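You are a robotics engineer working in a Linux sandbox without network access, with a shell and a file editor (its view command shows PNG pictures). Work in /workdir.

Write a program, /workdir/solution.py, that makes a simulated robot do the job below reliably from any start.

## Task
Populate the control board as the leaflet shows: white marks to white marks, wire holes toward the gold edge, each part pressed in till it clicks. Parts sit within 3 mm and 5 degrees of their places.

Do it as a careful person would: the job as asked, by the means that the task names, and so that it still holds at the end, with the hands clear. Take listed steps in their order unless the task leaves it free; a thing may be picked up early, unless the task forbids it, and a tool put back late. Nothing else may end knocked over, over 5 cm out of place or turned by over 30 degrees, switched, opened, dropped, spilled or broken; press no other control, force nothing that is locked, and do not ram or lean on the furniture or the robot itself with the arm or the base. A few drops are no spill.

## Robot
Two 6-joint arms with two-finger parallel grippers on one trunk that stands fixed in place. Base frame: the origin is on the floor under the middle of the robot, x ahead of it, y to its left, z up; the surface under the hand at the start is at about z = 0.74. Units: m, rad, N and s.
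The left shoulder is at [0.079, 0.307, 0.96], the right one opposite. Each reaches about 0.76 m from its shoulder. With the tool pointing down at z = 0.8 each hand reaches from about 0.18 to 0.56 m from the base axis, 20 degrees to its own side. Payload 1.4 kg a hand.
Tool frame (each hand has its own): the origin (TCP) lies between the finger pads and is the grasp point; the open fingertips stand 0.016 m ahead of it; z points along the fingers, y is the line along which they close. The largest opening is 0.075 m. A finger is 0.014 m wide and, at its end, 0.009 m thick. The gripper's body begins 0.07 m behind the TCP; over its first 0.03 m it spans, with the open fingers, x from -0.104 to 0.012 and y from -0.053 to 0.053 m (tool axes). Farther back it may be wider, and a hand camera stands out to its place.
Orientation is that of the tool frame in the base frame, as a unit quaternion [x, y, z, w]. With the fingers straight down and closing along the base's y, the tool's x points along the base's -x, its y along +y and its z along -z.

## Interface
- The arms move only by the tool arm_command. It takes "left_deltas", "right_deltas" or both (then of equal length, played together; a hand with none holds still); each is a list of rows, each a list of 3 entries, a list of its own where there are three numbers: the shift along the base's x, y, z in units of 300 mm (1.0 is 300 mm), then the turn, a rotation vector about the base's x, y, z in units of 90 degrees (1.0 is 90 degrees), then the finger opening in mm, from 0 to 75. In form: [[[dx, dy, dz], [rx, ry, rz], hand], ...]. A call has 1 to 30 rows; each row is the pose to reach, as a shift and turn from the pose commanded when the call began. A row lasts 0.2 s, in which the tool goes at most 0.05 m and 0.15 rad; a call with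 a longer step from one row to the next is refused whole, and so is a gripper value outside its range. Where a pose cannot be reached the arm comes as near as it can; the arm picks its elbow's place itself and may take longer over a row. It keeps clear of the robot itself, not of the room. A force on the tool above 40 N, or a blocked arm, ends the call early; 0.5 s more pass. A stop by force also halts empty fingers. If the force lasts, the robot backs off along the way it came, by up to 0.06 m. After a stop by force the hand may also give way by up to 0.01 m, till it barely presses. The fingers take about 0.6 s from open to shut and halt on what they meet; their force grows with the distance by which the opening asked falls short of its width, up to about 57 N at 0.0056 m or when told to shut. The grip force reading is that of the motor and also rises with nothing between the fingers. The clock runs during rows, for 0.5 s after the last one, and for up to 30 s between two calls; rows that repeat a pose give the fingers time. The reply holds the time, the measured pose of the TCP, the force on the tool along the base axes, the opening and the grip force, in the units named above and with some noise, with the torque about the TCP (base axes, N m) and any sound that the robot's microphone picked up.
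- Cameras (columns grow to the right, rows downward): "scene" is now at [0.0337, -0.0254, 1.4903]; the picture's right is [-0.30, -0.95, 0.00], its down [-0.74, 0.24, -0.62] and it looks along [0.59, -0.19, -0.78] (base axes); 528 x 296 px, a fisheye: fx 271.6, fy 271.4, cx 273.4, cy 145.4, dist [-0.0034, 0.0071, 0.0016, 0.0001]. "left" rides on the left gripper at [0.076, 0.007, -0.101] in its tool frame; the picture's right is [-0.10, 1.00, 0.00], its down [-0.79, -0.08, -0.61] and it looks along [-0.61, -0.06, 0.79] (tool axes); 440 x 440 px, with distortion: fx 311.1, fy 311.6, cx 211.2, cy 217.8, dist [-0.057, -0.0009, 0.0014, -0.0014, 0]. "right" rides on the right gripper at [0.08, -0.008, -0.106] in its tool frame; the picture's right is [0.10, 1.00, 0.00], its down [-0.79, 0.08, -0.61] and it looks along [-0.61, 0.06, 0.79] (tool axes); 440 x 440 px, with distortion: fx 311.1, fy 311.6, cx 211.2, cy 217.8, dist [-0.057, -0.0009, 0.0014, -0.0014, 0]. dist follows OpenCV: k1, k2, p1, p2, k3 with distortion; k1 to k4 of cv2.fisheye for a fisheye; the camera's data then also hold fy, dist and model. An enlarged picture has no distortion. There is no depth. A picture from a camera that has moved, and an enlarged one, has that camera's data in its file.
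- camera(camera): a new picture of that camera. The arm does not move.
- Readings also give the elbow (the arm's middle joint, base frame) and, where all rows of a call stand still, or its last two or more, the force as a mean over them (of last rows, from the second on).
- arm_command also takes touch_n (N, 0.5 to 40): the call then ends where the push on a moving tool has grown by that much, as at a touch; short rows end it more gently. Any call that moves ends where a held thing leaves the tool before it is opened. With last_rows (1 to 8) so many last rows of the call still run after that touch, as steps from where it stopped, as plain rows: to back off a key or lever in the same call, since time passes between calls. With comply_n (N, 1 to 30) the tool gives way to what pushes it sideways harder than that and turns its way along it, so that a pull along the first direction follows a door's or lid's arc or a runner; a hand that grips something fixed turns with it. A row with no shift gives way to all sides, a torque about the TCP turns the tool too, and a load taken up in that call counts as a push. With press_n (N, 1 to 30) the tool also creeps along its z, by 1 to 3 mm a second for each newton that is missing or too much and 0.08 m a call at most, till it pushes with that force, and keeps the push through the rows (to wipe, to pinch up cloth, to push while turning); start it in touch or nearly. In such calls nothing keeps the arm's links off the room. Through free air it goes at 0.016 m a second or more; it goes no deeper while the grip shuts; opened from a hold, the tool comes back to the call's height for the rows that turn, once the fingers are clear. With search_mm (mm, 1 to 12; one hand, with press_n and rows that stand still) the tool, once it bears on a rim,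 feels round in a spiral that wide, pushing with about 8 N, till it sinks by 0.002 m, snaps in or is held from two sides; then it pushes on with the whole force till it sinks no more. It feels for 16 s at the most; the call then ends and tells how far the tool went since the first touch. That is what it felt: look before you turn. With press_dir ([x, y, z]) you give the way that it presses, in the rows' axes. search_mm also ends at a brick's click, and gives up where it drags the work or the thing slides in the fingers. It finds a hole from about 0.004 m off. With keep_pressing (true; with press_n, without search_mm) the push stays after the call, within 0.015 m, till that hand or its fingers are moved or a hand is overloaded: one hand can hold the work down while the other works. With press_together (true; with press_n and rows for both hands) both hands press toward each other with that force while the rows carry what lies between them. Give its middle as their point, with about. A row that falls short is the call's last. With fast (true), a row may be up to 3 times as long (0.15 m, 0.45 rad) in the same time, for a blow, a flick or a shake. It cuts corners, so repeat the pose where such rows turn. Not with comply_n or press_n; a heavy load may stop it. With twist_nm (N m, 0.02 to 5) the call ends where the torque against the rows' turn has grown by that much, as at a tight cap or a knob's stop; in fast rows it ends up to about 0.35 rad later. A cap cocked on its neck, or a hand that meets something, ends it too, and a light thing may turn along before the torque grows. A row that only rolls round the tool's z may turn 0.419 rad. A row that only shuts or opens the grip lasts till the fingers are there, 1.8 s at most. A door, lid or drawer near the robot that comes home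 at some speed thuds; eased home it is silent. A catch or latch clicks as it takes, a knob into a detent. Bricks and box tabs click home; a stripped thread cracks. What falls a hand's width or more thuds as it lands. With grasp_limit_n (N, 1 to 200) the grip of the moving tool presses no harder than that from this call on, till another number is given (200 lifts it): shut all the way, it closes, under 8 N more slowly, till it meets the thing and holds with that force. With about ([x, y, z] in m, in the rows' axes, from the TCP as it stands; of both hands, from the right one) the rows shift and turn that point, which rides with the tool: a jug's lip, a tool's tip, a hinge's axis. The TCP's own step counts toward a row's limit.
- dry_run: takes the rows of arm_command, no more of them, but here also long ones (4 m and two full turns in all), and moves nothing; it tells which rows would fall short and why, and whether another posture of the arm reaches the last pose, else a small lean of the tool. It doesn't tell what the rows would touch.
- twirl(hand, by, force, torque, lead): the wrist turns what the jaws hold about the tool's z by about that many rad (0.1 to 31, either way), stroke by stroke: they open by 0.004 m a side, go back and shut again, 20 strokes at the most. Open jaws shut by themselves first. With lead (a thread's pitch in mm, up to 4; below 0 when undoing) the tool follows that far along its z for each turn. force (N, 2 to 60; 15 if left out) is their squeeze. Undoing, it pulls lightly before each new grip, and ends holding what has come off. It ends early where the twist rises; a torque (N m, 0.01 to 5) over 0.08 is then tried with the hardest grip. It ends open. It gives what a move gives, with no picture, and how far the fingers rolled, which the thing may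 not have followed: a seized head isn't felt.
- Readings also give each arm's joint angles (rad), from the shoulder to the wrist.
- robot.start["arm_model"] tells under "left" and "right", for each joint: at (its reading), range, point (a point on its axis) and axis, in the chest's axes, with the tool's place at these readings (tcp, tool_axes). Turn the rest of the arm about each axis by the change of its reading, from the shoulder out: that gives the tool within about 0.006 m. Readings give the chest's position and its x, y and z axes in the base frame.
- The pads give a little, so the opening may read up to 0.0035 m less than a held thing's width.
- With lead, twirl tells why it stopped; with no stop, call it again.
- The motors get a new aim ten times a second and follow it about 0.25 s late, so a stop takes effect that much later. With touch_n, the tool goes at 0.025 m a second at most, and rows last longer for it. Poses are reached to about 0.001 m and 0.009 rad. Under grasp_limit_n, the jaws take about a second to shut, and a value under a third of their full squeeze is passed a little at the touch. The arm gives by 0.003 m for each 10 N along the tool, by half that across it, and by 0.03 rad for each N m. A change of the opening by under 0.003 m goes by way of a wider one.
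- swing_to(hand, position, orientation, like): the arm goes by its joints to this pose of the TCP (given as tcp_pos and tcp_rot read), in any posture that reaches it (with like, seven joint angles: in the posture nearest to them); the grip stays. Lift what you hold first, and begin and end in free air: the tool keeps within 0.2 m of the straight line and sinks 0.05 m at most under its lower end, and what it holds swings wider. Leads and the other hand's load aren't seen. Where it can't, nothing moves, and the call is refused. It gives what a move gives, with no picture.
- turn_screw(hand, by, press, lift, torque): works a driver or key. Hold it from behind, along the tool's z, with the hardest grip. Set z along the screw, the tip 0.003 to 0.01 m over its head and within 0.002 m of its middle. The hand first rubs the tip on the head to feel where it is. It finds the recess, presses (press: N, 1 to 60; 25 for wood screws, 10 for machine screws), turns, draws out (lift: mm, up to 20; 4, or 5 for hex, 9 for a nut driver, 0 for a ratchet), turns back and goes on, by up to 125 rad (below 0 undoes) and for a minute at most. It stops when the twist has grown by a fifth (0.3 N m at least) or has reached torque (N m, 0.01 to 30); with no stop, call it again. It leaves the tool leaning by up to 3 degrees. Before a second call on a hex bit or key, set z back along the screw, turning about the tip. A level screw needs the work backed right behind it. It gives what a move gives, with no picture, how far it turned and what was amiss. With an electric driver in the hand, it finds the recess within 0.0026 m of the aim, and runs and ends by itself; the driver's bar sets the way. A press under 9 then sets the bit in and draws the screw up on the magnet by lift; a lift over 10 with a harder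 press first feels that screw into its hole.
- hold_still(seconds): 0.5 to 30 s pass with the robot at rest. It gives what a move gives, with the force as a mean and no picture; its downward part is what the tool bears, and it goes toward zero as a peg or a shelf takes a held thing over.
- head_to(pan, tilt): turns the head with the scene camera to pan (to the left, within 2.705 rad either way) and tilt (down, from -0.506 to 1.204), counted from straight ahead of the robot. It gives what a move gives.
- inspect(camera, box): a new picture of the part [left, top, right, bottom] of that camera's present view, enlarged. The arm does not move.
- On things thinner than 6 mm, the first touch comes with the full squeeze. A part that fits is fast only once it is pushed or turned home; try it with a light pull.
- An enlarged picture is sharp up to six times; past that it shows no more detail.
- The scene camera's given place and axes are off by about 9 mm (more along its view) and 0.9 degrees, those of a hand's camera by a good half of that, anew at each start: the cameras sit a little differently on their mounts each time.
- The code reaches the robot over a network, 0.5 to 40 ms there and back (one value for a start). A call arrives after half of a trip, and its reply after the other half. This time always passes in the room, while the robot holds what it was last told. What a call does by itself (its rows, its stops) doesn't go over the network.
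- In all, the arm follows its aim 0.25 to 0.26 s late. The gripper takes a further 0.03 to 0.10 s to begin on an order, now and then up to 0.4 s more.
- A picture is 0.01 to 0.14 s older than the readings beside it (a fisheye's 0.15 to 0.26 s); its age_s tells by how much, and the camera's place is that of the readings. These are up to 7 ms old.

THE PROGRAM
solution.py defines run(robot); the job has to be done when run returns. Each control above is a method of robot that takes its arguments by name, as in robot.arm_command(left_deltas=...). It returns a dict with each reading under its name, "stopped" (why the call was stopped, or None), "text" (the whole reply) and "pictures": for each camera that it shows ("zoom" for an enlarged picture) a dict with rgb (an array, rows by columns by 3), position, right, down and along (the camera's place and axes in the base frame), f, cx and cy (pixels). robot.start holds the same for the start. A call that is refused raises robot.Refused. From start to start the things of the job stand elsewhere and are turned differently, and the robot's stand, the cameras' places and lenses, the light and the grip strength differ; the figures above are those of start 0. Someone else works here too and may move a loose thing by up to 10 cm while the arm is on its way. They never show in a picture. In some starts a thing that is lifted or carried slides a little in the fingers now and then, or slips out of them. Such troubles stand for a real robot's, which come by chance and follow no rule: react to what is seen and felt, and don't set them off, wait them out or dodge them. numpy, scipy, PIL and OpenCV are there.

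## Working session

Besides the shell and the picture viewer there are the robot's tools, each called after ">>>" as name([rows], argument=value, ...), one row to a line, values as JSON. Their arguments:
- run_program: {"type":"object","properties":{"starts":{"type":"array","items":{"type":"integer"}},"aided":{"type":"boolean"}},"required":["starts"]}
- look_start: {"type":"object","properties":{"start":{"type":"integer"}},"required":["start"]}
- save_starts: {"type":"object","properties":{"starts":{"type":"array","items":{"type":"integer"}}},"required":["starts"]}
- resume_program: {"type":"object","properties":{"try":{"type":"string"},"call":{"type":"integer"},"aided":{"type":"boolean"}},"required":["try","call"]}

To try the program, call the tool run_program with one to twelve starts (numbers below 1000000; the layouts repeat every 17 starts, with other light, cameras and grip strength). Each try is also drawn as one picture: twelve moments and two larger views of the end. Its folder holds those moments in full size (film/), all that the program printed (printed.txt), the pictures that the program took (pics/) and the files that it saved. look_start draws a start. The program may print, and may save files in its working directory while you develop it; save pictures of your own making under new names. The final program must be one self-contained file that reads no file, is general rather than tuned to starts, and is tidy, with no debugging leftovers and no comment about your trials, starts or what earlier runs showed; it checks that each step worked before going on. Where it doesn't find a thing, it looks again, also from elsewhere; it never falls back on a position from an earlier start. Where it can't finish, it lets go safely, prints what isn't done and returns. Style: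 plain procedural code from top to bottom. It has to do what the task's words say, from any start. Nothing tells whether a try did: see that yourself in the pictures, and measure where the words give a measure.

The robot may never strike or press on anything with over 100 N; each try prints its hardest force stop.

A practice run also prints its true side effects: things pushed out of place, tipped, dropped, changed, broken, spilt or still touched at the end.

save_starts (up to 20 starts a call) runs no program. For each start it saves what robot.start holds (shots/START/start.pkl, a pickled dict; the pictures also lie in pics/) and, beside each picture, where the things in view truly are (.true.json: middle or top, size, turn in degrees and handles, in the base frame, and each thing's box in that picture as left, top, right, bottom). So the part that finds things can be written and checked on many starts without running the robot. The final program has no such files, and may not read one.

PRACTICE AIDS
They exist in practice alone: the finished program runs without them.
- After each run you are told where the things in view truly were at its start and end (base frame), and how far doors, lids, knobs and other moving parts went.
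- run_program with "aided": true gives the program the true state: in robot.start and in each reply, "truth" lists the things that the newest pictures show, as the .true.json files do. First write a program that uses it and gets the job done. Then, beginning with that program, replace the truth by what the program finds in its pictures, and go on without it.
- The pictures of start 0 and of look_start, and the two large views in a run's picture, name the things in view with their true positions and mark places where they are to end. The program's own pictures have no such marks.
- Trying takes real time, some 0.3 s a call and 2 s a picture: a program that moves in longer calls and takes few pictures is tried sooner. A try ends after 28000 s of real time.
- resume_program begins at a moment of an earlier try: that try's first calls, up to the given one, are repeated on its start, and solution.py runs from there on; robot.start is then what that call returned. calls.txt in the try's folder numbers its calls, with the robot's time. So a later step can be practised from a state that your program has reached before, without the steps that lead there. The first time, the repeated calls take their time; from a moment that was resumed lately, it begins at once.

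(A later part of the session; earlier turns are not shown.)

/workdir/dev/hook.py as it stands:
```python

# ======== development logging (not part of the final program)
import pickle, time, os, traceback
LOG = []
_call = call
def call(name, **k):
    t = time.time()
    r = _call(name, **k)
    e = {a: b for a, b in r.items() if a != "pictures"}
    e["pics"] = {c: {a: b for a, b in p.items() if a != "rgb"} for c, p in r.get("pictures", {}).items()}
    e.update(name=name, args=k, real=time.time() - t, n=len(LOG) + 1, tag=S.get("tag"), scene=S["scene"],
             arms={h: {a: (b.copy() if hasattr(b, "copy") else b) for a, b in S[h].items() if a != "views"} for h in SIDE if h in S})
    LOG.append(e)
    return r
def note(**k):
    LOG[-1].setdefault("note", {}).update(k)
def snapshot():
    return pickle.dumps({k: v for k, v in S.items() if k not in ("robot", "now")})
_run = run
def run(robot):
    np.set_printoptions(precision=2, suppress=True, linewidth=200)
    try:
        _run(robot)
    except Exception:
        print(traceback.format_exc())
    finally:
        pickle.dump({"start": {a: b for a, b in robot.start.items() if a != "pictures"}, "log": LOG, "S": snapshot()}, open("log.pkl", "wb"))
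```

```bash
cd /workdir && ls src dev runs && cat mk.sh && wc -l src/*.py && cat src/00_head.py src/10_kin.py src/20_board.py
```

```text
dev:
an1.py
an2.py
an3.py
base0.py
cal1.py
col1.py
col2.py
col3.py
dim1.py
dim2.py
dim3.py
dim4.py
exp1.py
exp2.py
exp3.py
exp4.py
exp5.py
exp6.py
exp_common.py
fing1.py
fing2.py
fric1.py
fur1.py
fur2.py
fur3.py
hook.py
kin0.py
loc1.py
loc2.py
map1.py
map2.py
map3.py
mont.py
plan1.py
plot.py
show.py
surv0.py
sv1.py
sv2.py
trunk.py
trunk2.py
truths.py
util.py
vis.py

runs:
002_start1
003_start15
004_start15
005_start0
005_start1
005_start2
005_start3
005_start4
005_start5
005_start6
005_start7
005_start8
006_start10
006_start11
006_start12
006_start13
006_start14
006_start15
006_start16
006_start9
007_start10
007_start13
007_start15
007_start6
008_start15
009_start15
010_start0
010_start10
011_start6
012_start23
013_start6

src:
00_head.py
10_kin.py
20_board.py
22_solids.py
24_shapes.py
25_job.py
26_find.py
28_survey.py
30_cal.py
40_room.py
50_plan.py
#!/bin/bash
# usage: mk.sh file...  -> solution.py = src + given dev files + hook
cd /workdir; cat src/*.py "$@" dev/hook.py > solution.py; python3 -c "import ast;ast.parse(open('solution.py').read())"
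   63 src/00_head.py
   79 src/10_kin.py
  122 src/20_board.py
  138 src/22_solids.py
   80 src/24_shapes.py
   34 src/25_job.py
  114 src/26_find.py
  106 src/28_survey.py
   94 src/30_cal.py
  148 src/40_room.py
  143 src/50_plan.py
 1121 total
"""Populate the control board in the order of its leaflet.

All places are given in the board's frame: the origin is the middle of the board's top face, z points up and
the gold edge lies toward -x. Lengths are in m, unless a table says mm.
"""
import itertools

import cv2
import numpy as np
from scipy.spatial import ConvexHull, cKDTree
from scipy.spatial.transform import Rotation

S = {}  # all that is known about the robot and the bench
SIDE = {"left": 1, "right": -1}
TABLE = -0.016
X, Y, Z = np.eye(3)


# ---------------------------------------------------------------- poses (4 x 4 matrices)

def rot(v):
    return cv2.Rodrigues(np.asarray(v, float))[0]


def rotvec(R):
    return Rotation.from_matrix(R).as_rotvec()


def pose(p=(0, 0, 0), R=np.eye(3)):
    T = np.eye(4)
    T[:3, :3], T[:3, 3] = R, p
    return T


def turn(axis, degrees):
    return pose(R=rot(np.radians(degrees) * axis))


def inv(T):
    return pose(-T[:3, :3].T @ T[:3, 3], T[:3, :3].T)


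def apply(T, points):
    return np.asarray(points) @ T[:3, :3].T + T[:3, 3]


def nudge(T, d):
    """T turned about its own origin by d[:3] and shifted by d[3:]."""
    return pose(T[:3, 3] + d[3:], rot(d[:3]) @ T[:3, :3])


def gap(A, B):
    """The nudge that takes A to B."""
    return np.r_[rotvec(B[:3, :3] @ A[:3, :3].T), B[:3, 3] - A[:3, 3]]


def raised(T, height):
    return pose([0, 0, height]) @ T


def norm(v):
    return np.linalg.norm(v, axis=-1)


# ---------------------------------------------------------------- the arms' geometry

LOW = np.array([-2.583, -1.536, 0.035, -1.536, 0.035, -2.059])
HIGH = np.array([3.019, 2.059, 3.054, 1.536, 3.107, 2.059])
DOWN = turn(Y, 180)


def forward(hand, q):
    """The tool's pose in the robot's base frame, and each joint's axis and a point on it."""
    s = SIDE[hand]
    links = [([0.06, 0.3 * s, 0.96], -s * Z, 0), ([0.02, 0, 0], Y, 0), ([0, 0, 0.264], Y, np.pi / 2),
             ([0.245, 0, 0.06], Y, np.pi / 2), ([0, 0, -0.074], s * X, np.pi / 2), ([0, 0, 0], s * Z, 0)]
    T, axes, points = np.eye(4), [], []
    for (offset, axis, zero), angle in zip(links, q):
        T = T @ pose(offset, rot(axis * (angle - zero)))
        axes.append(T[:3, :3] @ axis)
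        points.append(T[:3, 3])
    return T @ DOWN @ pose([0.044, 0, 0.1663]), np.array(axes), np.array(points)


def backward(hand, T):
    """Joint angles for tool poses (..., 4, 4) in the base frame; NaN where they are out of reach."""
    s = SIDE[hand]
    x, z = T[..., :3, 0], T[..., :3, 2]
    w = T[..., :3, 3] - 0.1663 * z - 0.044 * x - [0.06, 0.3 * s, 0.96]
    a = np.arctan2(w[..., 1], w[..., 0])
    out = np.stack([np.cos(a), np.sin(a), 0 * a], -1)
    side = np.stack([-np.sin(a), np.cos(a), 0 * a], -1)
    b = np.arctan2(-(z * out).sum(-1), -z[..., 2])
    c = np.arcsin(np.clip((z * side).sum(-1), -1, 1))
    ahead = out * np.cos(b)[..., None] - Z * np.sin(b)[..., None]
    d = np.arctan2((T[..., :3, 1] * ahead).sum(-1) * -1, -(x * ahead).sum(-1))
    r = np.hypot(w[..., 0], w[..., 1]) - 0.02 + 0.074 * np.sin(b)
    h = w[..., 2] + 0.074 * np.cos(b)
    upper, fore = 0.264, np.hypot(0.245, 0.06)
    k = (r * r + h * h - upper ** 2 - fore ** 2) / (2 * upper * fore)
    bend = np.arccos(np.where(np.abs(k) < 1, k, np.nan))
    shoulder = np.arctan2(r, h) - np.arctan2(fore * np.sin(bend), upper + fore * np.cos(bend))
    elbow = bend + np.arctan2(0.06, 0.245)
    return np.stack([-s * a, shoulder, elbow, np.pi + b - shoulder - elbow, np.pi / 2 + s * c, s * d], -1)


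def tool_at(hand, q):
    """Where the tool truly is when the motors read q."""
    arm = S[hand]
    return arm["base"] @ forward(hand, q + arm["offsets"])[0]


def joints_for(hand, T):
    """What the motors read when the tool truly is at T."""
    arm = S[hand]
    return backward(hand, inv(arm["base"]) @ T) - arm["offsets"]


def as_read(hand, T):
    """The pose that the robot reads when the tool truly is at T."""
    return forward(hand, joints_for(hand, T))[0]


def room(hand, T):
    """How far (rad) the joints stay from their ends and the arm from its full stretch; below 0 out of reach."""
    q = joints_for(hand, T)
    ends = np.minimum(q - LOW, HIGH - q).min(-1)
    return np.nan_to_num(np.minimum(ends, np.minimum(q[..., 2] - 0.4, 2.85 - q[..., 2]) / 2), nan=-1)


def joints(hand):
    return np.delete(S["now"][hand + "_joint angles"], 2)


def tool(hand):
    return tool_at(hand, joints(hand))


def read_pose(hand):
    now = S["now"]
    return pose(now[hand + "_tcp_pos"], Rotation.from_quat(now[hand + "_tcp_rot"]).as_matrix())


# ---------------------------------------------------------------- pictures, and the board as a landmark

# The vias of the board's print (x, y in 0.01 mm).
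VIAS = np.array([pair.split(",") + [0] for pair in """
    -7768,10765 -7418,-10113 -7418,-9695 -6028,-4310 -5968,-3039 -5935,1274 -5768,-6045 -5694,-4068 -4808,-9690
    -4655,8392 -4654,1550 -4622,9641 -4562,-2937 -4531,-5935 -4396,1433 -4201,-842 -4096,5133 -3950,5840 -3917,10003
    -3843,5374 -3694,1724 -3550,-5538 -3507,11184 -3482,4342 -3452,10090 -3446,-4371 -3364,9203 -3320,5605
    -3300,6673 -3243,414 -3229,8021 -3160,2882 -3032,11067 -2957,-1977 -2811,9733 -2798,-3548 -2787,9953 -2727,-2181
    -2712,-336 -2701,4981 -2699,10251 -2686,146 -2669,-1680 -2596,-769 -2593,3265 -2539,-6591 -2413,2721 -2376,-2533
    -2362,-3471 -2340,-147 -2317,-3787 -2311,-1833 -2275,-9514 -2268,5416 -2220,-4103 -2217,-2922 -2152,1854
    -2017,9473 -1986,-7086 -1984,-6570 -1924,-6460 -1903,-3622 -1891,673 -1869,3004 -1783,6910 -1680,-4722
    -1644,-2699 -1618,2380 -1495,-6701 -1479,894 -1445,1337 -1440,-4947 -1312,2628 -1269,3032 -1244,204 -1184,-5110
    -1059,11274 -988,10922 -870,-6423 -435,2606 -151,1605 190,1939 223,-6590 1104,3526 1282,-9787 1334,-9553
    1348,-4892 1415,69 1418,1462 1469,-9764 1476,11372 1494,-9518 1558,695 1664,11081 1831,8825 2143,6114 2154,-6376
    2156,-616 2174,-5818 2220,4870 2359,744 2636,4347 2809,-1357 2966,-2510 2969,5822 2987,946 3037,-6989 3058,-4939
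    3229,-2458 3380,9650 3557,9876 3569,-517 3610,-1462 3758,-5136 3789,5341 3821,4331 3827,-6317 3885,3099
    3891,9492 4035,6886 4148,-899 4334,-1647 4412,-1402 4471,1081 4613,11179 4627,8272 4690,8416 4754,7204 5127,7398
    5360,-1284 5455,3699 5534,2733 5708,2649 5938,8307 6848,-2098 7115,7547
    """.split()], float) * 1e-5
VIA_TREE = cKDTree(VIAS)


def given_pose(picture):
    return pose(picture["position"], np.array([picture["right"], picture["down"], picture["along"]]).T)


def project(view, points):
    d = apply(inv(view["T"]), points)
    return d[..., :2] / d[..., 2:] * view["f"] + view["c"]


def on_plane(view, pixels, height):
    rays = np.c_[(pixels - view["c"]) / view["f"], np.ones(len(pixels))] @ view["T"][:3, :3].T
    eye = view["T"][:3, 3]
    return eye + rays * (height - eye[2]) / rays[:, 2:]


def pixel_slopes(view, points, pivot):
    """How the pixels of points move (n, 2, 6) when the points are nudged about the pivot."""
    d = apply(inv(view["T"]), points)
    A = np.zeros((len(d), 2, 3))
    A[:, 0, 0] = A[:, 1, 1] = 1 / d[:, 2]
    A[:, :, 2] = -d[:, :2] / d[:, 2:] ** 2
    A = view["f"] * A @ view["T"][:3, :3].T
    return np.concatenate([np.cross((points - pivot)[:, None], A), A], 2)


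def top_view(view, corner, size, step, height):
    """The picture as seen from straight above; the row grows toward -x and the column toward -y."""
    K = np.array([[view["f"], 0, view["c"][0]], [0, view["f"], view["c"][1]], [0, 0, 1]])
    grid = np.c_[-step * Y, -step * X, np.r_[corner, height] - view["T"][:3, 3]]
    shape = round(size[1] / step), round(size[0] / step)
    return cv2.warpPerspective(view["rgb"], K @ view["T"][:3, :3].T @ grid, shape,
                               flags=cv2.INTER_CUBIC | cv2.WARP_INVERSE_MAP)


def bright_dots(view):
    """The pixels of small bright dots on green ground, the clearest first."""
    step, corner = 0.00025, np.array([0.1, 0.14])
    top = top_view(view, corner, 2 * corner, step, 0).astype(np.float32)
    red, green, blue = cv2.split(top)
    soft = cv2.GaussianBlur(red, (0, 0), 2.4)
    xx, yy, xy = (cv2.Sobel(soft, -1, *order) for order in ((2, 0), (0, 2), (1, 1)))
    peak = -(xx + yy) / 2 - np.hypot((xx - yy) / 2, xy)
    ground = cv2.blur(np.float32((green > 1.06 * red + 3) & (green > 1.06 * blue)), (21, 21)) > 0.55
    i, j = np.nonzero(((peak == cv2.dilate(peak, np.ones((5, 5)))) & (peak > 2.3) & ground)[1:-1, 1:-1])
    best = np.argsort(-peak[i + 1, j + 1])[:220]
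    i, j = i[best] + 1, j[best] + 1
    fine = [(a - b) / (2 * (a + b - 2 * peak[i, j]) - 1e-9)
            for a, b in ((peak[i - 1, j], peak[i + 1, j]), (peak[i, j - 1], peak[i, j + 1]))]
    return project(view, np.c_[corner - step * np.c_[i + fine[0], j + fine[1]], 0 * i])


def fit_vias(view, pixels, pairs, prior, doubt, tolerances):
    """Move the view's camera till its dots lie on vias; gives the view, its covariance and the matches' count."""
    view, weight = dict(view), np.linalg.inv(doubt)
    for tolerance in tolerances:
        if pairs is None:
            distance, index = VIA_TREE.query(on_plane(view, pixels, 0), distance_upper_bound=tolerance)
            pairs = VIAS[index[distance < 1]], pixels[distance < 1]
        (points, seen), pairs = pairs, None
        for _ in range(3):
            miss = project(view, points) - seen
            J = -pixel_slopes(view, points, view["T"][:3, 3]).reshape(-1, 6)
            w = np.repeat(1 / (0.3 ** 2 + 0.3 * (miss ** 2).sum(1)), 2)
            H = J.T @ (J * w[:, None]) + weight
            view["T"] = nudge(view["T"], -np.linalg.solve(H, J.T @ (w * miss.ravel()) + weight @ gap(prior, view["T"])))
    return view, np.linalg.inv(H), int((norm(miss) < 0.7).sum())


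def register(view, doubt, reach):
    """Find the camera's pose from the vias in its picture, which may lie up to reach from where they are expected.

    Gives the corrected view and its covariance, or None.
    """
    pixels = bright_dots(view)
    dots, guesses = on_plane(view, pixels, 0), []
    for dot in dots[:30]:
        near = norm(dots - dot) < 0.03
        anchors = VIAS[norm(VIAS - dot) < reach]
        if near.sum() < 5 or not len(anchors):
            continue
        for degrees in (-6, -3, 0, 3, 6) if reach > 0.01 else (0,):
            for scale in (0.93, 1, 1.07) if reach > 0.01 else (1,):
                pattern = scale * apply(turn(Z, degrees), dots[near] - dot)
                distance, index = VIA_TREE.query(anchors[:, None] + pattern, distance_upper_bound=0.0015)
                score = np.exp(-(distance / 0.001) ** 2).sum(1)
                k = score.argmax()
                guesses.append((score[k], (VIAS[index[k][distance[k] < 1]], pixels[near][distance[k] < 1])))
    fits = [fit_vias(view, pixels, pairs, view["T"], doubt, (0, 0.0015, 0.001, 0.0006))
            for _, pairs in sorted(guesses, key=lambda guess: -guess[0])[:8]]
    if not fits:
        return None
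    best = max(fits, key=lambda fit: fit[2])[0]
    best, cover, count = fit_vias(best, bright_dots(best), None, view["T"], doubt, (0.0007, 0.0005))
    return (best, cover) if count >= (20 if reach > 0.01 else 10) else None


def spread(radians, metres):
    return np.diag(np.repeat([radians, metres], 3) ** 2)
```

```bash
cd /workdir && cat src/22_solids.py src/24_shapes.py src/25_job.py
```

```text
# ---------------------------------------------------------------- shapes made of convex solids (sizes in mm)

def block(x, y, z, paint, soft=0, bevel=(0, 0, 0, 0), depth=0):
    """A box between the limits x, y, z with edges rounded by soft; its top is drawn in by bevel (-x, +x, -y, +y)."""
    x, y, z = (np.add(sorted(limits), [soft, -soft]) for limits in (x, y, z))
    points = [(a, b, c) for a in x for b in y for c in (z[0], z[1] - depth)]
    points += [(a, b, z[1]) for a in x + [bevel[0], -bevel[1]] for b in y + [bevel[2], -bevel[3]]]
    return np.array(points), paint, soft


def drum(x, y, rings, paint, soft=0):
    """An upright solid of revolution from (radius, height) pairs."""
    angles = np.arange(24) * np.pi / 12
    return np.array([(x + r * np.cos(a), y + r * np.sin(a), z) for r, z in rings for a in angles]), paint, soft


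def both(half):
    return -half, half


def shape(*solids, grain=1.3):
    """Sample the solids' edges (point, direction, the two faces' normals) and faces (point, normal)."""
    planes, edges, softs, faces, paints = [], [], [], [], []
    chance = np.random.default_rng(0)
    for points, paint, soft in solids:
        hull = ConvexHull(points)
        sides, side = np.unique(np.round(hull.equations, 5) + 0.0, axis=0, return_inverse=True)
        planes.append((sides - [0, 0, 0, 0.7 * soft]) * [1, 1, 1, 0.001])
        for i, corners in enumerate(points[hull.simplices]):
            for k, j in enumerate(hull.neighbors[i]):
                a, b = np.delete(corners, k, 0)
                count = round(norm(b - a) / grain + 0.3 * (len(sides) > 20)) if side[i] < side[j] else 0
                edges += [(a + (b - a) * (n + 0.5) / count, (b - a) / norm(b - a), *sides[side[[i, j]], :3])
                          for n in range(count)]
                softs += [soft] * count
            area = norm(np.cross(corners[1] - corners[0], corners[2] - corners[0])) / 2
            normal = sides[side[i], :3]
            for weights in chance.dirichlet([1, 1, 1], int(area / (1.5 * grain) ** 2 + chance.random())):
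                faces.append((weights @ corners + soft * normal, normal))
                paints.append(paint)
    faces = np.reshape(faces, (-1, 2, 3)) * [[0.001], [1]]
    bare = np.all([((faces[:, 0] + 5e-5 * faces[:, 1]) @ p[:, :3].T + p[:, 3]).max(1) > 0 for p in planes], 0)
    hulls = [(points + soft * np.sign(points - points.mean(0))) / 1000 for points, _, soft in solids]
    corners = np.vstack(hulls)
    return {"planes": [p for p, hull in zip(planes, hulls) if np.ptp(hull, axis=0).min() > 0.0009], "hulls": hulls,
            "edges": np.reshape(edges, (-1, 4, 3)) * [[0.001], [1], [1], [1]], "soft": np.array(softs) / 1000,
            "faces": faces[bare], "paints": np.array(paints)[bare], "corners": corners,
            "middle": (corners.min(0) + corners.max(0)) / 2, "radius": norm(np.ptp(corners, axis=0)) / 2}


def hides(body, T, eye, points, margin):
    """Which points the body at T, swollen by margin, hides from the eye."""
    eye, points, hidden = apply(inv(T), eye), apply(inv(T), points), np.zeros(len(points), bool)
    for planes in body["planes"]:
        near = planes[:, :3] @ eye + planes[:, 3] - margin
        far = planes[:, :3] @ points.T + planes[:, 3:] - margin
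        front = near > 0
        if front.any() and (far[front].max(0) < 0).any():
            t = near[:, None] / (near[:, None] - far + 1e-12)
            enter = np.where(far[front] < 0, t[front], 2).max(0)
            hidden |= enter < np.where(far[~front] > 0, t[~front], 1).min(0, initial=1)
    return hidden


def in_sight(view, body, T, points):
    eye, pixels = view["T"][:3, 3], project(view, points)
    clear = ((pixels > 4) & (pixels < np.array(view["rgb"].shape[1::-1]) - 5)).all(1) & ((points - eye) @ view["T"][:3, 2] > 0)
    for other, place, margin in [(body, T, -0.00015)] + view.get("screens", []):
        if clear.any():
            clear[clear] = ~hides(other, place, eye, points[clear], margin)
    return clear


def outline(view, body, T, most=400):
    """The visible points on the creases and the silhouette of the body at T, with the edges' normals in the picture."""
    point, along, a, b = body["edges"].transpose(1, 0, 2)
    ray = apply(inv(T), view["T"][:3, 3]) - point
    lean_a, lean_b = (a * ray).sum(1, keepdims=True), (b * ray).sum(1, keepdims=True)
    rim = lean_a * lean_b < 0
    crease = (np.minimum(lean_a, lean_b) > 0.1 * norm(ray)[:, None]) & ((a * b).sum(1, keepdims=True) < 0.92)
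    keep = np.flatnonzero(rim | crease)
    keep = keep[::1 + len(keep) // most]
    bulge = np.where(rim, a * abs(lean_b) + b * abs(lean_a), a + b)[keep]
    points = apply(T, point[keep] + bulge / norm(bulge)[:, None] * body["soft"][keep, None])
    clear = in_sight(view, body, T, points)
    points = points[clear]
    way = project(view, points + 1e-4 * along[keep][clear] @ T[:3, :3].T) - project(view, points)
    return points, way[:, ::-1] * [1, -1] / (norm(way)[:, None] + 1e-12), keep[clear]


# ---------------------------------------------------------------- fitting shapes to pictures

def softened(view, step):
    """The picture's tones, blurred for samples that lie step pixels apart."""
    tones = view.setdefault("tones", {})
    if step not in tones:
        tones[step] = cv2.GaussianBlur(16 * np.sqrt(np.float32(view["rgb"]) + 6), (0, 0), 0.7 * step)
    return tones[step]


def edges_near(view, pixels, normals, step):
    """The offsets (pixels) and the strengths (0 to 1) of the edges that cross each normal."""
    offsets = np.arange(-9, 10) * step
    places = (pixels[:, None, None] + offsets[:, None, None] * normals[:, None, None]
              + step * np.array([-3, -1.5, 0, 1.5, 3])[:, None] * (normals[:, ::-1] * [1, -1])[:, None, None])
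    places = np.float32(places).reshape(len(pixels), -1, 2)
    profile = cv2.remap(softened(view, step), places, None, cv2.INTER_LINEAR, borderMode=cv2.BORDER_REPLICATE)
    profile = profile.reshape(len(pixels), len(offsets), -1, 3).mean(2)
    slope = norm(profile[:, 2:] - profile[:, :-2])
    before, here, after = slope[:, :-2], slope[:, 1:-1], slope[:, 2:]
    peak = (here > before) & (here >= after)
    fine = np.where(peak, (before - after) / (2 * (before + after - 2 * here) - 1e-9), 0)
    return offsets[2:-2] + step * fine, peak * here ** 2 / (here ** 2 + 5.0 ** 2)


def fit_shape(view, body, T, doubt, steps=(4, 2, 1, 1), prior=None):
    """Move the body from T till its edges lie on those of the picture; doubt is the covariance about the prior.

    Gives its pose, the covariance, and the share of its visible edges that the picture bears out.
    """
    prior, weight = T if prior is None else prior, np.linalg.inv(doubt)
    for step in steps:
        points, normals, _ = outline(view, body, T)
        if len(points) < 12:
            return T, doubt, 0
        offsets, strengths = edges_near(view, project(view, points), normals, step)
        J = (normals[:, :, None] * pixel_slopes(view, points, T[:3, 3])).sum(1)
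        d, start, share = np.zeros(6), gap(prior, T), min(1, 40 / len(points))
        for width in step * np.array([3, 2.5, 2, 1.5, 1.2, 1, 0.8, 0.8]):
            miss = offsets - (J @ d)[:, None]
            like = strengths * np.exp(-0.5 * (miss / width) ** 2)
            trust = share * like * like.max(1, keepdims=True) / (like.sum(1, keepdims=True) + 0.05) / (0.8 * step) ** 2
            H = J.T @ (J * trust.sum(1, keepdims=True)) + weight
            d = d + np.linalg.solve(H, J.T @ (trust * miss).sum(1) - weight @ (start + d))
        T = nudge(T, d)
    return T, np.linalg.inv(H), (strengths * np.exp(-0.5 * (miss / (1.5 * step)) ** 2)).max(1).mean()


# ---------------------------------------------------------------- the parts, the board and the fingers (mm)
# A part's origin is the middle of its underside as it sits on the board, with its length along y.

def chip(half, legs):
    return shape(block(both(7), both(half), (5.5, 10), "black", 0.4),
                 drum(0, half - 5.5, [(3.2, 10), (3.2, 10.1)], "white"),
                 *(block((7.3 * s, 7.9 * s), both(legs), (0, 8.3), "any") for s in (1, -1)))


def relay(paint):
    return shape(block(both(10.5), both(14), (5.5, 29.5), paint, 1),
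                 *(block((5.6 * s, 6.4 * s), (y - 1.4, y + 1.4), (0, 5.5), "any") for s in (1, -1) for y in (-9, -3, 3, 9)))


def plug(paint, poles):
    half, rows = 2.54 * poles, 5.08 * (np.arange(poles) - (poles - 1) / 2)
    return shape(block(both(7.5), both(half + 1), (7, 22), paint, 1), block(both(5), both(half), (0, 8), paint, 0.6),
                 *(drum(2, y, [(1.8, 22), (1.8, 22.15)], "metal") for y in rows),
                 *(block((-7.65, -7.5), (y - 1.8, y + 1.8), (11, 17), "black") for y in rows))


def fuse(paint):
    return shape(block(both(3), both(9.5), (7, 20), paint, 1),
                 *(block(both(0.5), (2.4 * s, 7.4 * s), (0, 7), "metal") for s in (1, -1)))


def socket(paint, width, length, slot, reach, height):
    """Two end walls and bars between them, with bevelled slots that span slot in x and twice reach in y."""
    bars = [((slot[1], width), (1.2, 0)), ((-width, -slot[1]), (0, 1.2))] + [(both(slot[0]), (1.2, 1.2))] * (slot[0] > 0)
    return shape(block(both(width), (reach, length), (0, height), paint, 0, (0, 0, 1.2, 0), 1.6),
                 block(both(width), (-length, -reach), (0, height), paint, 0, (0, 0, 0, 1.2), 1.6),
                 *(block(x, both(reach), (0, height), paint, 0, bevel + (0, 0), 1.6) for x, bevel in bars))


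def finger(s):
    """The finger on the side s of the tool's y, as it looks when the gripper is shut."""
    tip = [(x, y * s, z) for z, thick, back in ((15.5, 2.4, -6), (-10, 6.5, -30)) for x in (5.7, back) for y in (0, thick)]
    root = [(x, y * s, z) for z, inner, thick, back in ((-10, 0, 6.5, -30), (-52, 2.5, 22, -70), (-62, 3, 23, -95))
            for x in (5.7, back) for y in (inner, thick)]
    return shape((np.array(tip), "black", 0), (np.array(root), "black", 0))


def bolted(x, y):
    return block((x - 11.5, x + 11.5), (y - 11.5, y + 11.5), (-16, -13), "any"), drum(x, y, [(5, -13), (5, -9)], "any")


SHAPES = {
    "long chip": chip(25.8, 24.8), "short chip": chip(18.2, 17.2),
    "capacitor": shape(drum(0, 0, [(7.5, 0), (9, 1.5), (9, 34.4)], "blue"),
                       drum(0, 0, [(9.1, 34.4), (9.1, 43), (8.3, 45), (6.3, 46)], "white"),
                       drum(0, 0, [(6, 46), (6, 46.1)], "blue"), drum(0, 0, [(4.5, 46.1), (4.5, 46.2)], "metal")),
    "black relay": relay("black"), "orange relay": relay("orange"),
    "red fuse": fuse("red"), "yellow fuse": fuse("yellow"), "purple fuse": fuse("purple"),
    "grey plug": plug("grey", 4), "green plug": plug("green", 6),
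    "spacer": shape(drum(0, 0, [(6, 0), (6, 8.7)], "white"), drum(0, 0, [(6, 8.7), (6, 21.8)], "white"),
                    drum(0, 0, [(2.5, 21.8), (2.5, 26.8), (1.4, 28.7)], "white")),
    "display": shape(block(both(16), both(50), (0, 1.4), "blue"), block(both(14), both(31), (1.4, 10.6), "black", 0.5),
                     block(both(9), both(27), (10.6, 10.7), "lime"),
                     *(drum(0, y, [(3, 1.4), (3, 1.5)], "any") for y in both(42))),
    "U1": socket("grey", 11.5, 28.4, (6.67, 8.57), 25.3, 6), "U2": socket("grey", 11.5, 20.8, (6.67, 8.57), 17.7, 6),
    "K": socket("white", 11.1, 14.6, (5.05, 7), 11, 7), "F": socket("black", 5, 11.5, (0, 1), 7.95, 8),
    "J4": socket("grey", 7.95, 13.1, (0, 5.4), 10.57, 8), "J6": socket("green", 7.95, 18.2, (0, 5.4), 15.65, 8),
    "C": shape(block(both(4), both(23.5), (0, 2), "black"),
               block(both(7), (23.5, 27), (0, 16), "black", 0, (0, 0, 1.7, 0), 2.7),
               block(both(7), (-27, -23.5), (0, 16), "white", 0, (0, 0, 0, 1.7), 2.7),
               *(block((9.4 * s, 12 * s), y, (0, 15), "any", 0, (1.7 * (s > 0), 1.7 * (s < 0), 0, 0), 2.3)
                 for s in (1, -1) for y in ((12, 19), (-19, -12)))),
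    "pin": shape(drum(0, 0, [(2.5, 0), (2.5, 5.8), (1.4, 7.9)], "any")),
    "finger +": finger(1), "finger -": finger(-1),
    "frame": shape(block(both(86), both(126), (-16, 0), "any"), *bolted(0, 145), *bolted(0, -145),
                   *(block((85.5 * s, 93.5 * s), both(133.5), (-16, 3), "any") for s in (1, -1)),
                   *(block(both(93.5), (125.5 * s, 133.5 * s), (-16, 3), "any") for s in (1, -1)), grain=5),
    "capacitor rack": shape(block(both(16), both(70), (-16, 0), "black"), *bolted(27, 0), *bolted(-27, 0), grain=3),
    "fuse rack": shape(block(both(13), both(70), (-16, -12), "black"), *bolted(24, 0), *bolted(-24, 0),
                       *(block(both(5), (y - 11.5, y + 11.5), (-12, -4), "black") for y in (-50, 0, 50)), grain=3),
    "leaflet": shape(*(block((x - 3, 160), both(213), (-16, 1.75 * x + 8), "any") for x in range(0, 150, 10)), grain=99),
    "trunk": shape(block((-200, 168), both(430), (500, 862), "any"), grain=999),
}


def at(x, y, z):
    return pose(np.array([x, y, z]) / 1000)


SOCKETS = {"U1": ("U1", at(0, 68, 0)), "U2": ("U2", at(0, -22, 0)),
           "C1": ("C", at(-52, 88, 0)), "C2": ("C", at(-52, 24, 0)), "C3": ("C", at(-52, -40, 0)),
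           "K1": ("K", at(58, 100, 0)), "K2": ("K", at(58, 54, 0)), "K3": ("K", at(58, 8, 0)), "K4": ("K", at(58, -38, 0)),
           "10 A": ("F", at(-12, -99, 0)), "20 A": ("F", at(-39, -99, 0)), "3 A": ("F", at(-66, -99, 0)),
           "J4": ("J4", at(26, -96, 0)), "J6": ("J6", at(66, -96, 0)),
           "left pin": ("pin", at(0, 110, 0)), "right pin": ("pin", at(0, 26, 0))}

# The leaflet's steps: the part, its socket, and its pose in that socket.
LYING = at(0, 23, 11) @ turn(X, 90)
JOB = [("long chip", "U1", at(0, 0, 0.5)), ("short chip", "U2", at(0, 0, 0.5)),
       ("capacitor", "C1", LYING), ("capacitor", "C2", LYING), ("capacitor", "C3", LYING),
       ("black relay", "K1", at(0, 0, 1.5)), ("orange relay", "K2", at(0, 0, 1.5)),
       ("orange relay", "K3", at(0, 0, 1.5)), ("black relay", "K4", at(0, 0, 1.5)),
       ("red fuse", "10 A", at(0, 0, 1)), ("yellow fuse", "20 A", at(0, 0, 1)), ("purple fuse", "3 A", at(0, 0, 1)),
       ("grey plug", "J4", at(0, 0, 0.5)), ("green plug", "J6", at(0, 0, 0.5)),
       ("spacer", "left pin", at(0, 0, 0)), ("spacer", "right pin", at(0, 0, 0)),
       ("display", "right pin", at(0, 42, 21.8))]

# The faces that each kind of part can rest on (see resting), the usual one first.
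RESTS = {"chip": (0, 5, 1, 2), "capacitor": (0, 3, 5), "relay": (0, 1, 3, 5), "fuse": (1, 3, 5),
         "plug": (0, 1, 2, 3, 4, 5), "spacer": (0, 3), "display": (0, 5)}
# The least turn about its z (degrees) after which a part looks the same.
SYMMETRY = {"relay": 180, "fuse": 180, "display": 180, "capacitor": 1, "spacer": 1}
ROUND = ("capacitor", "spacer")


def kind(name):
    return name.split()[-1]
```

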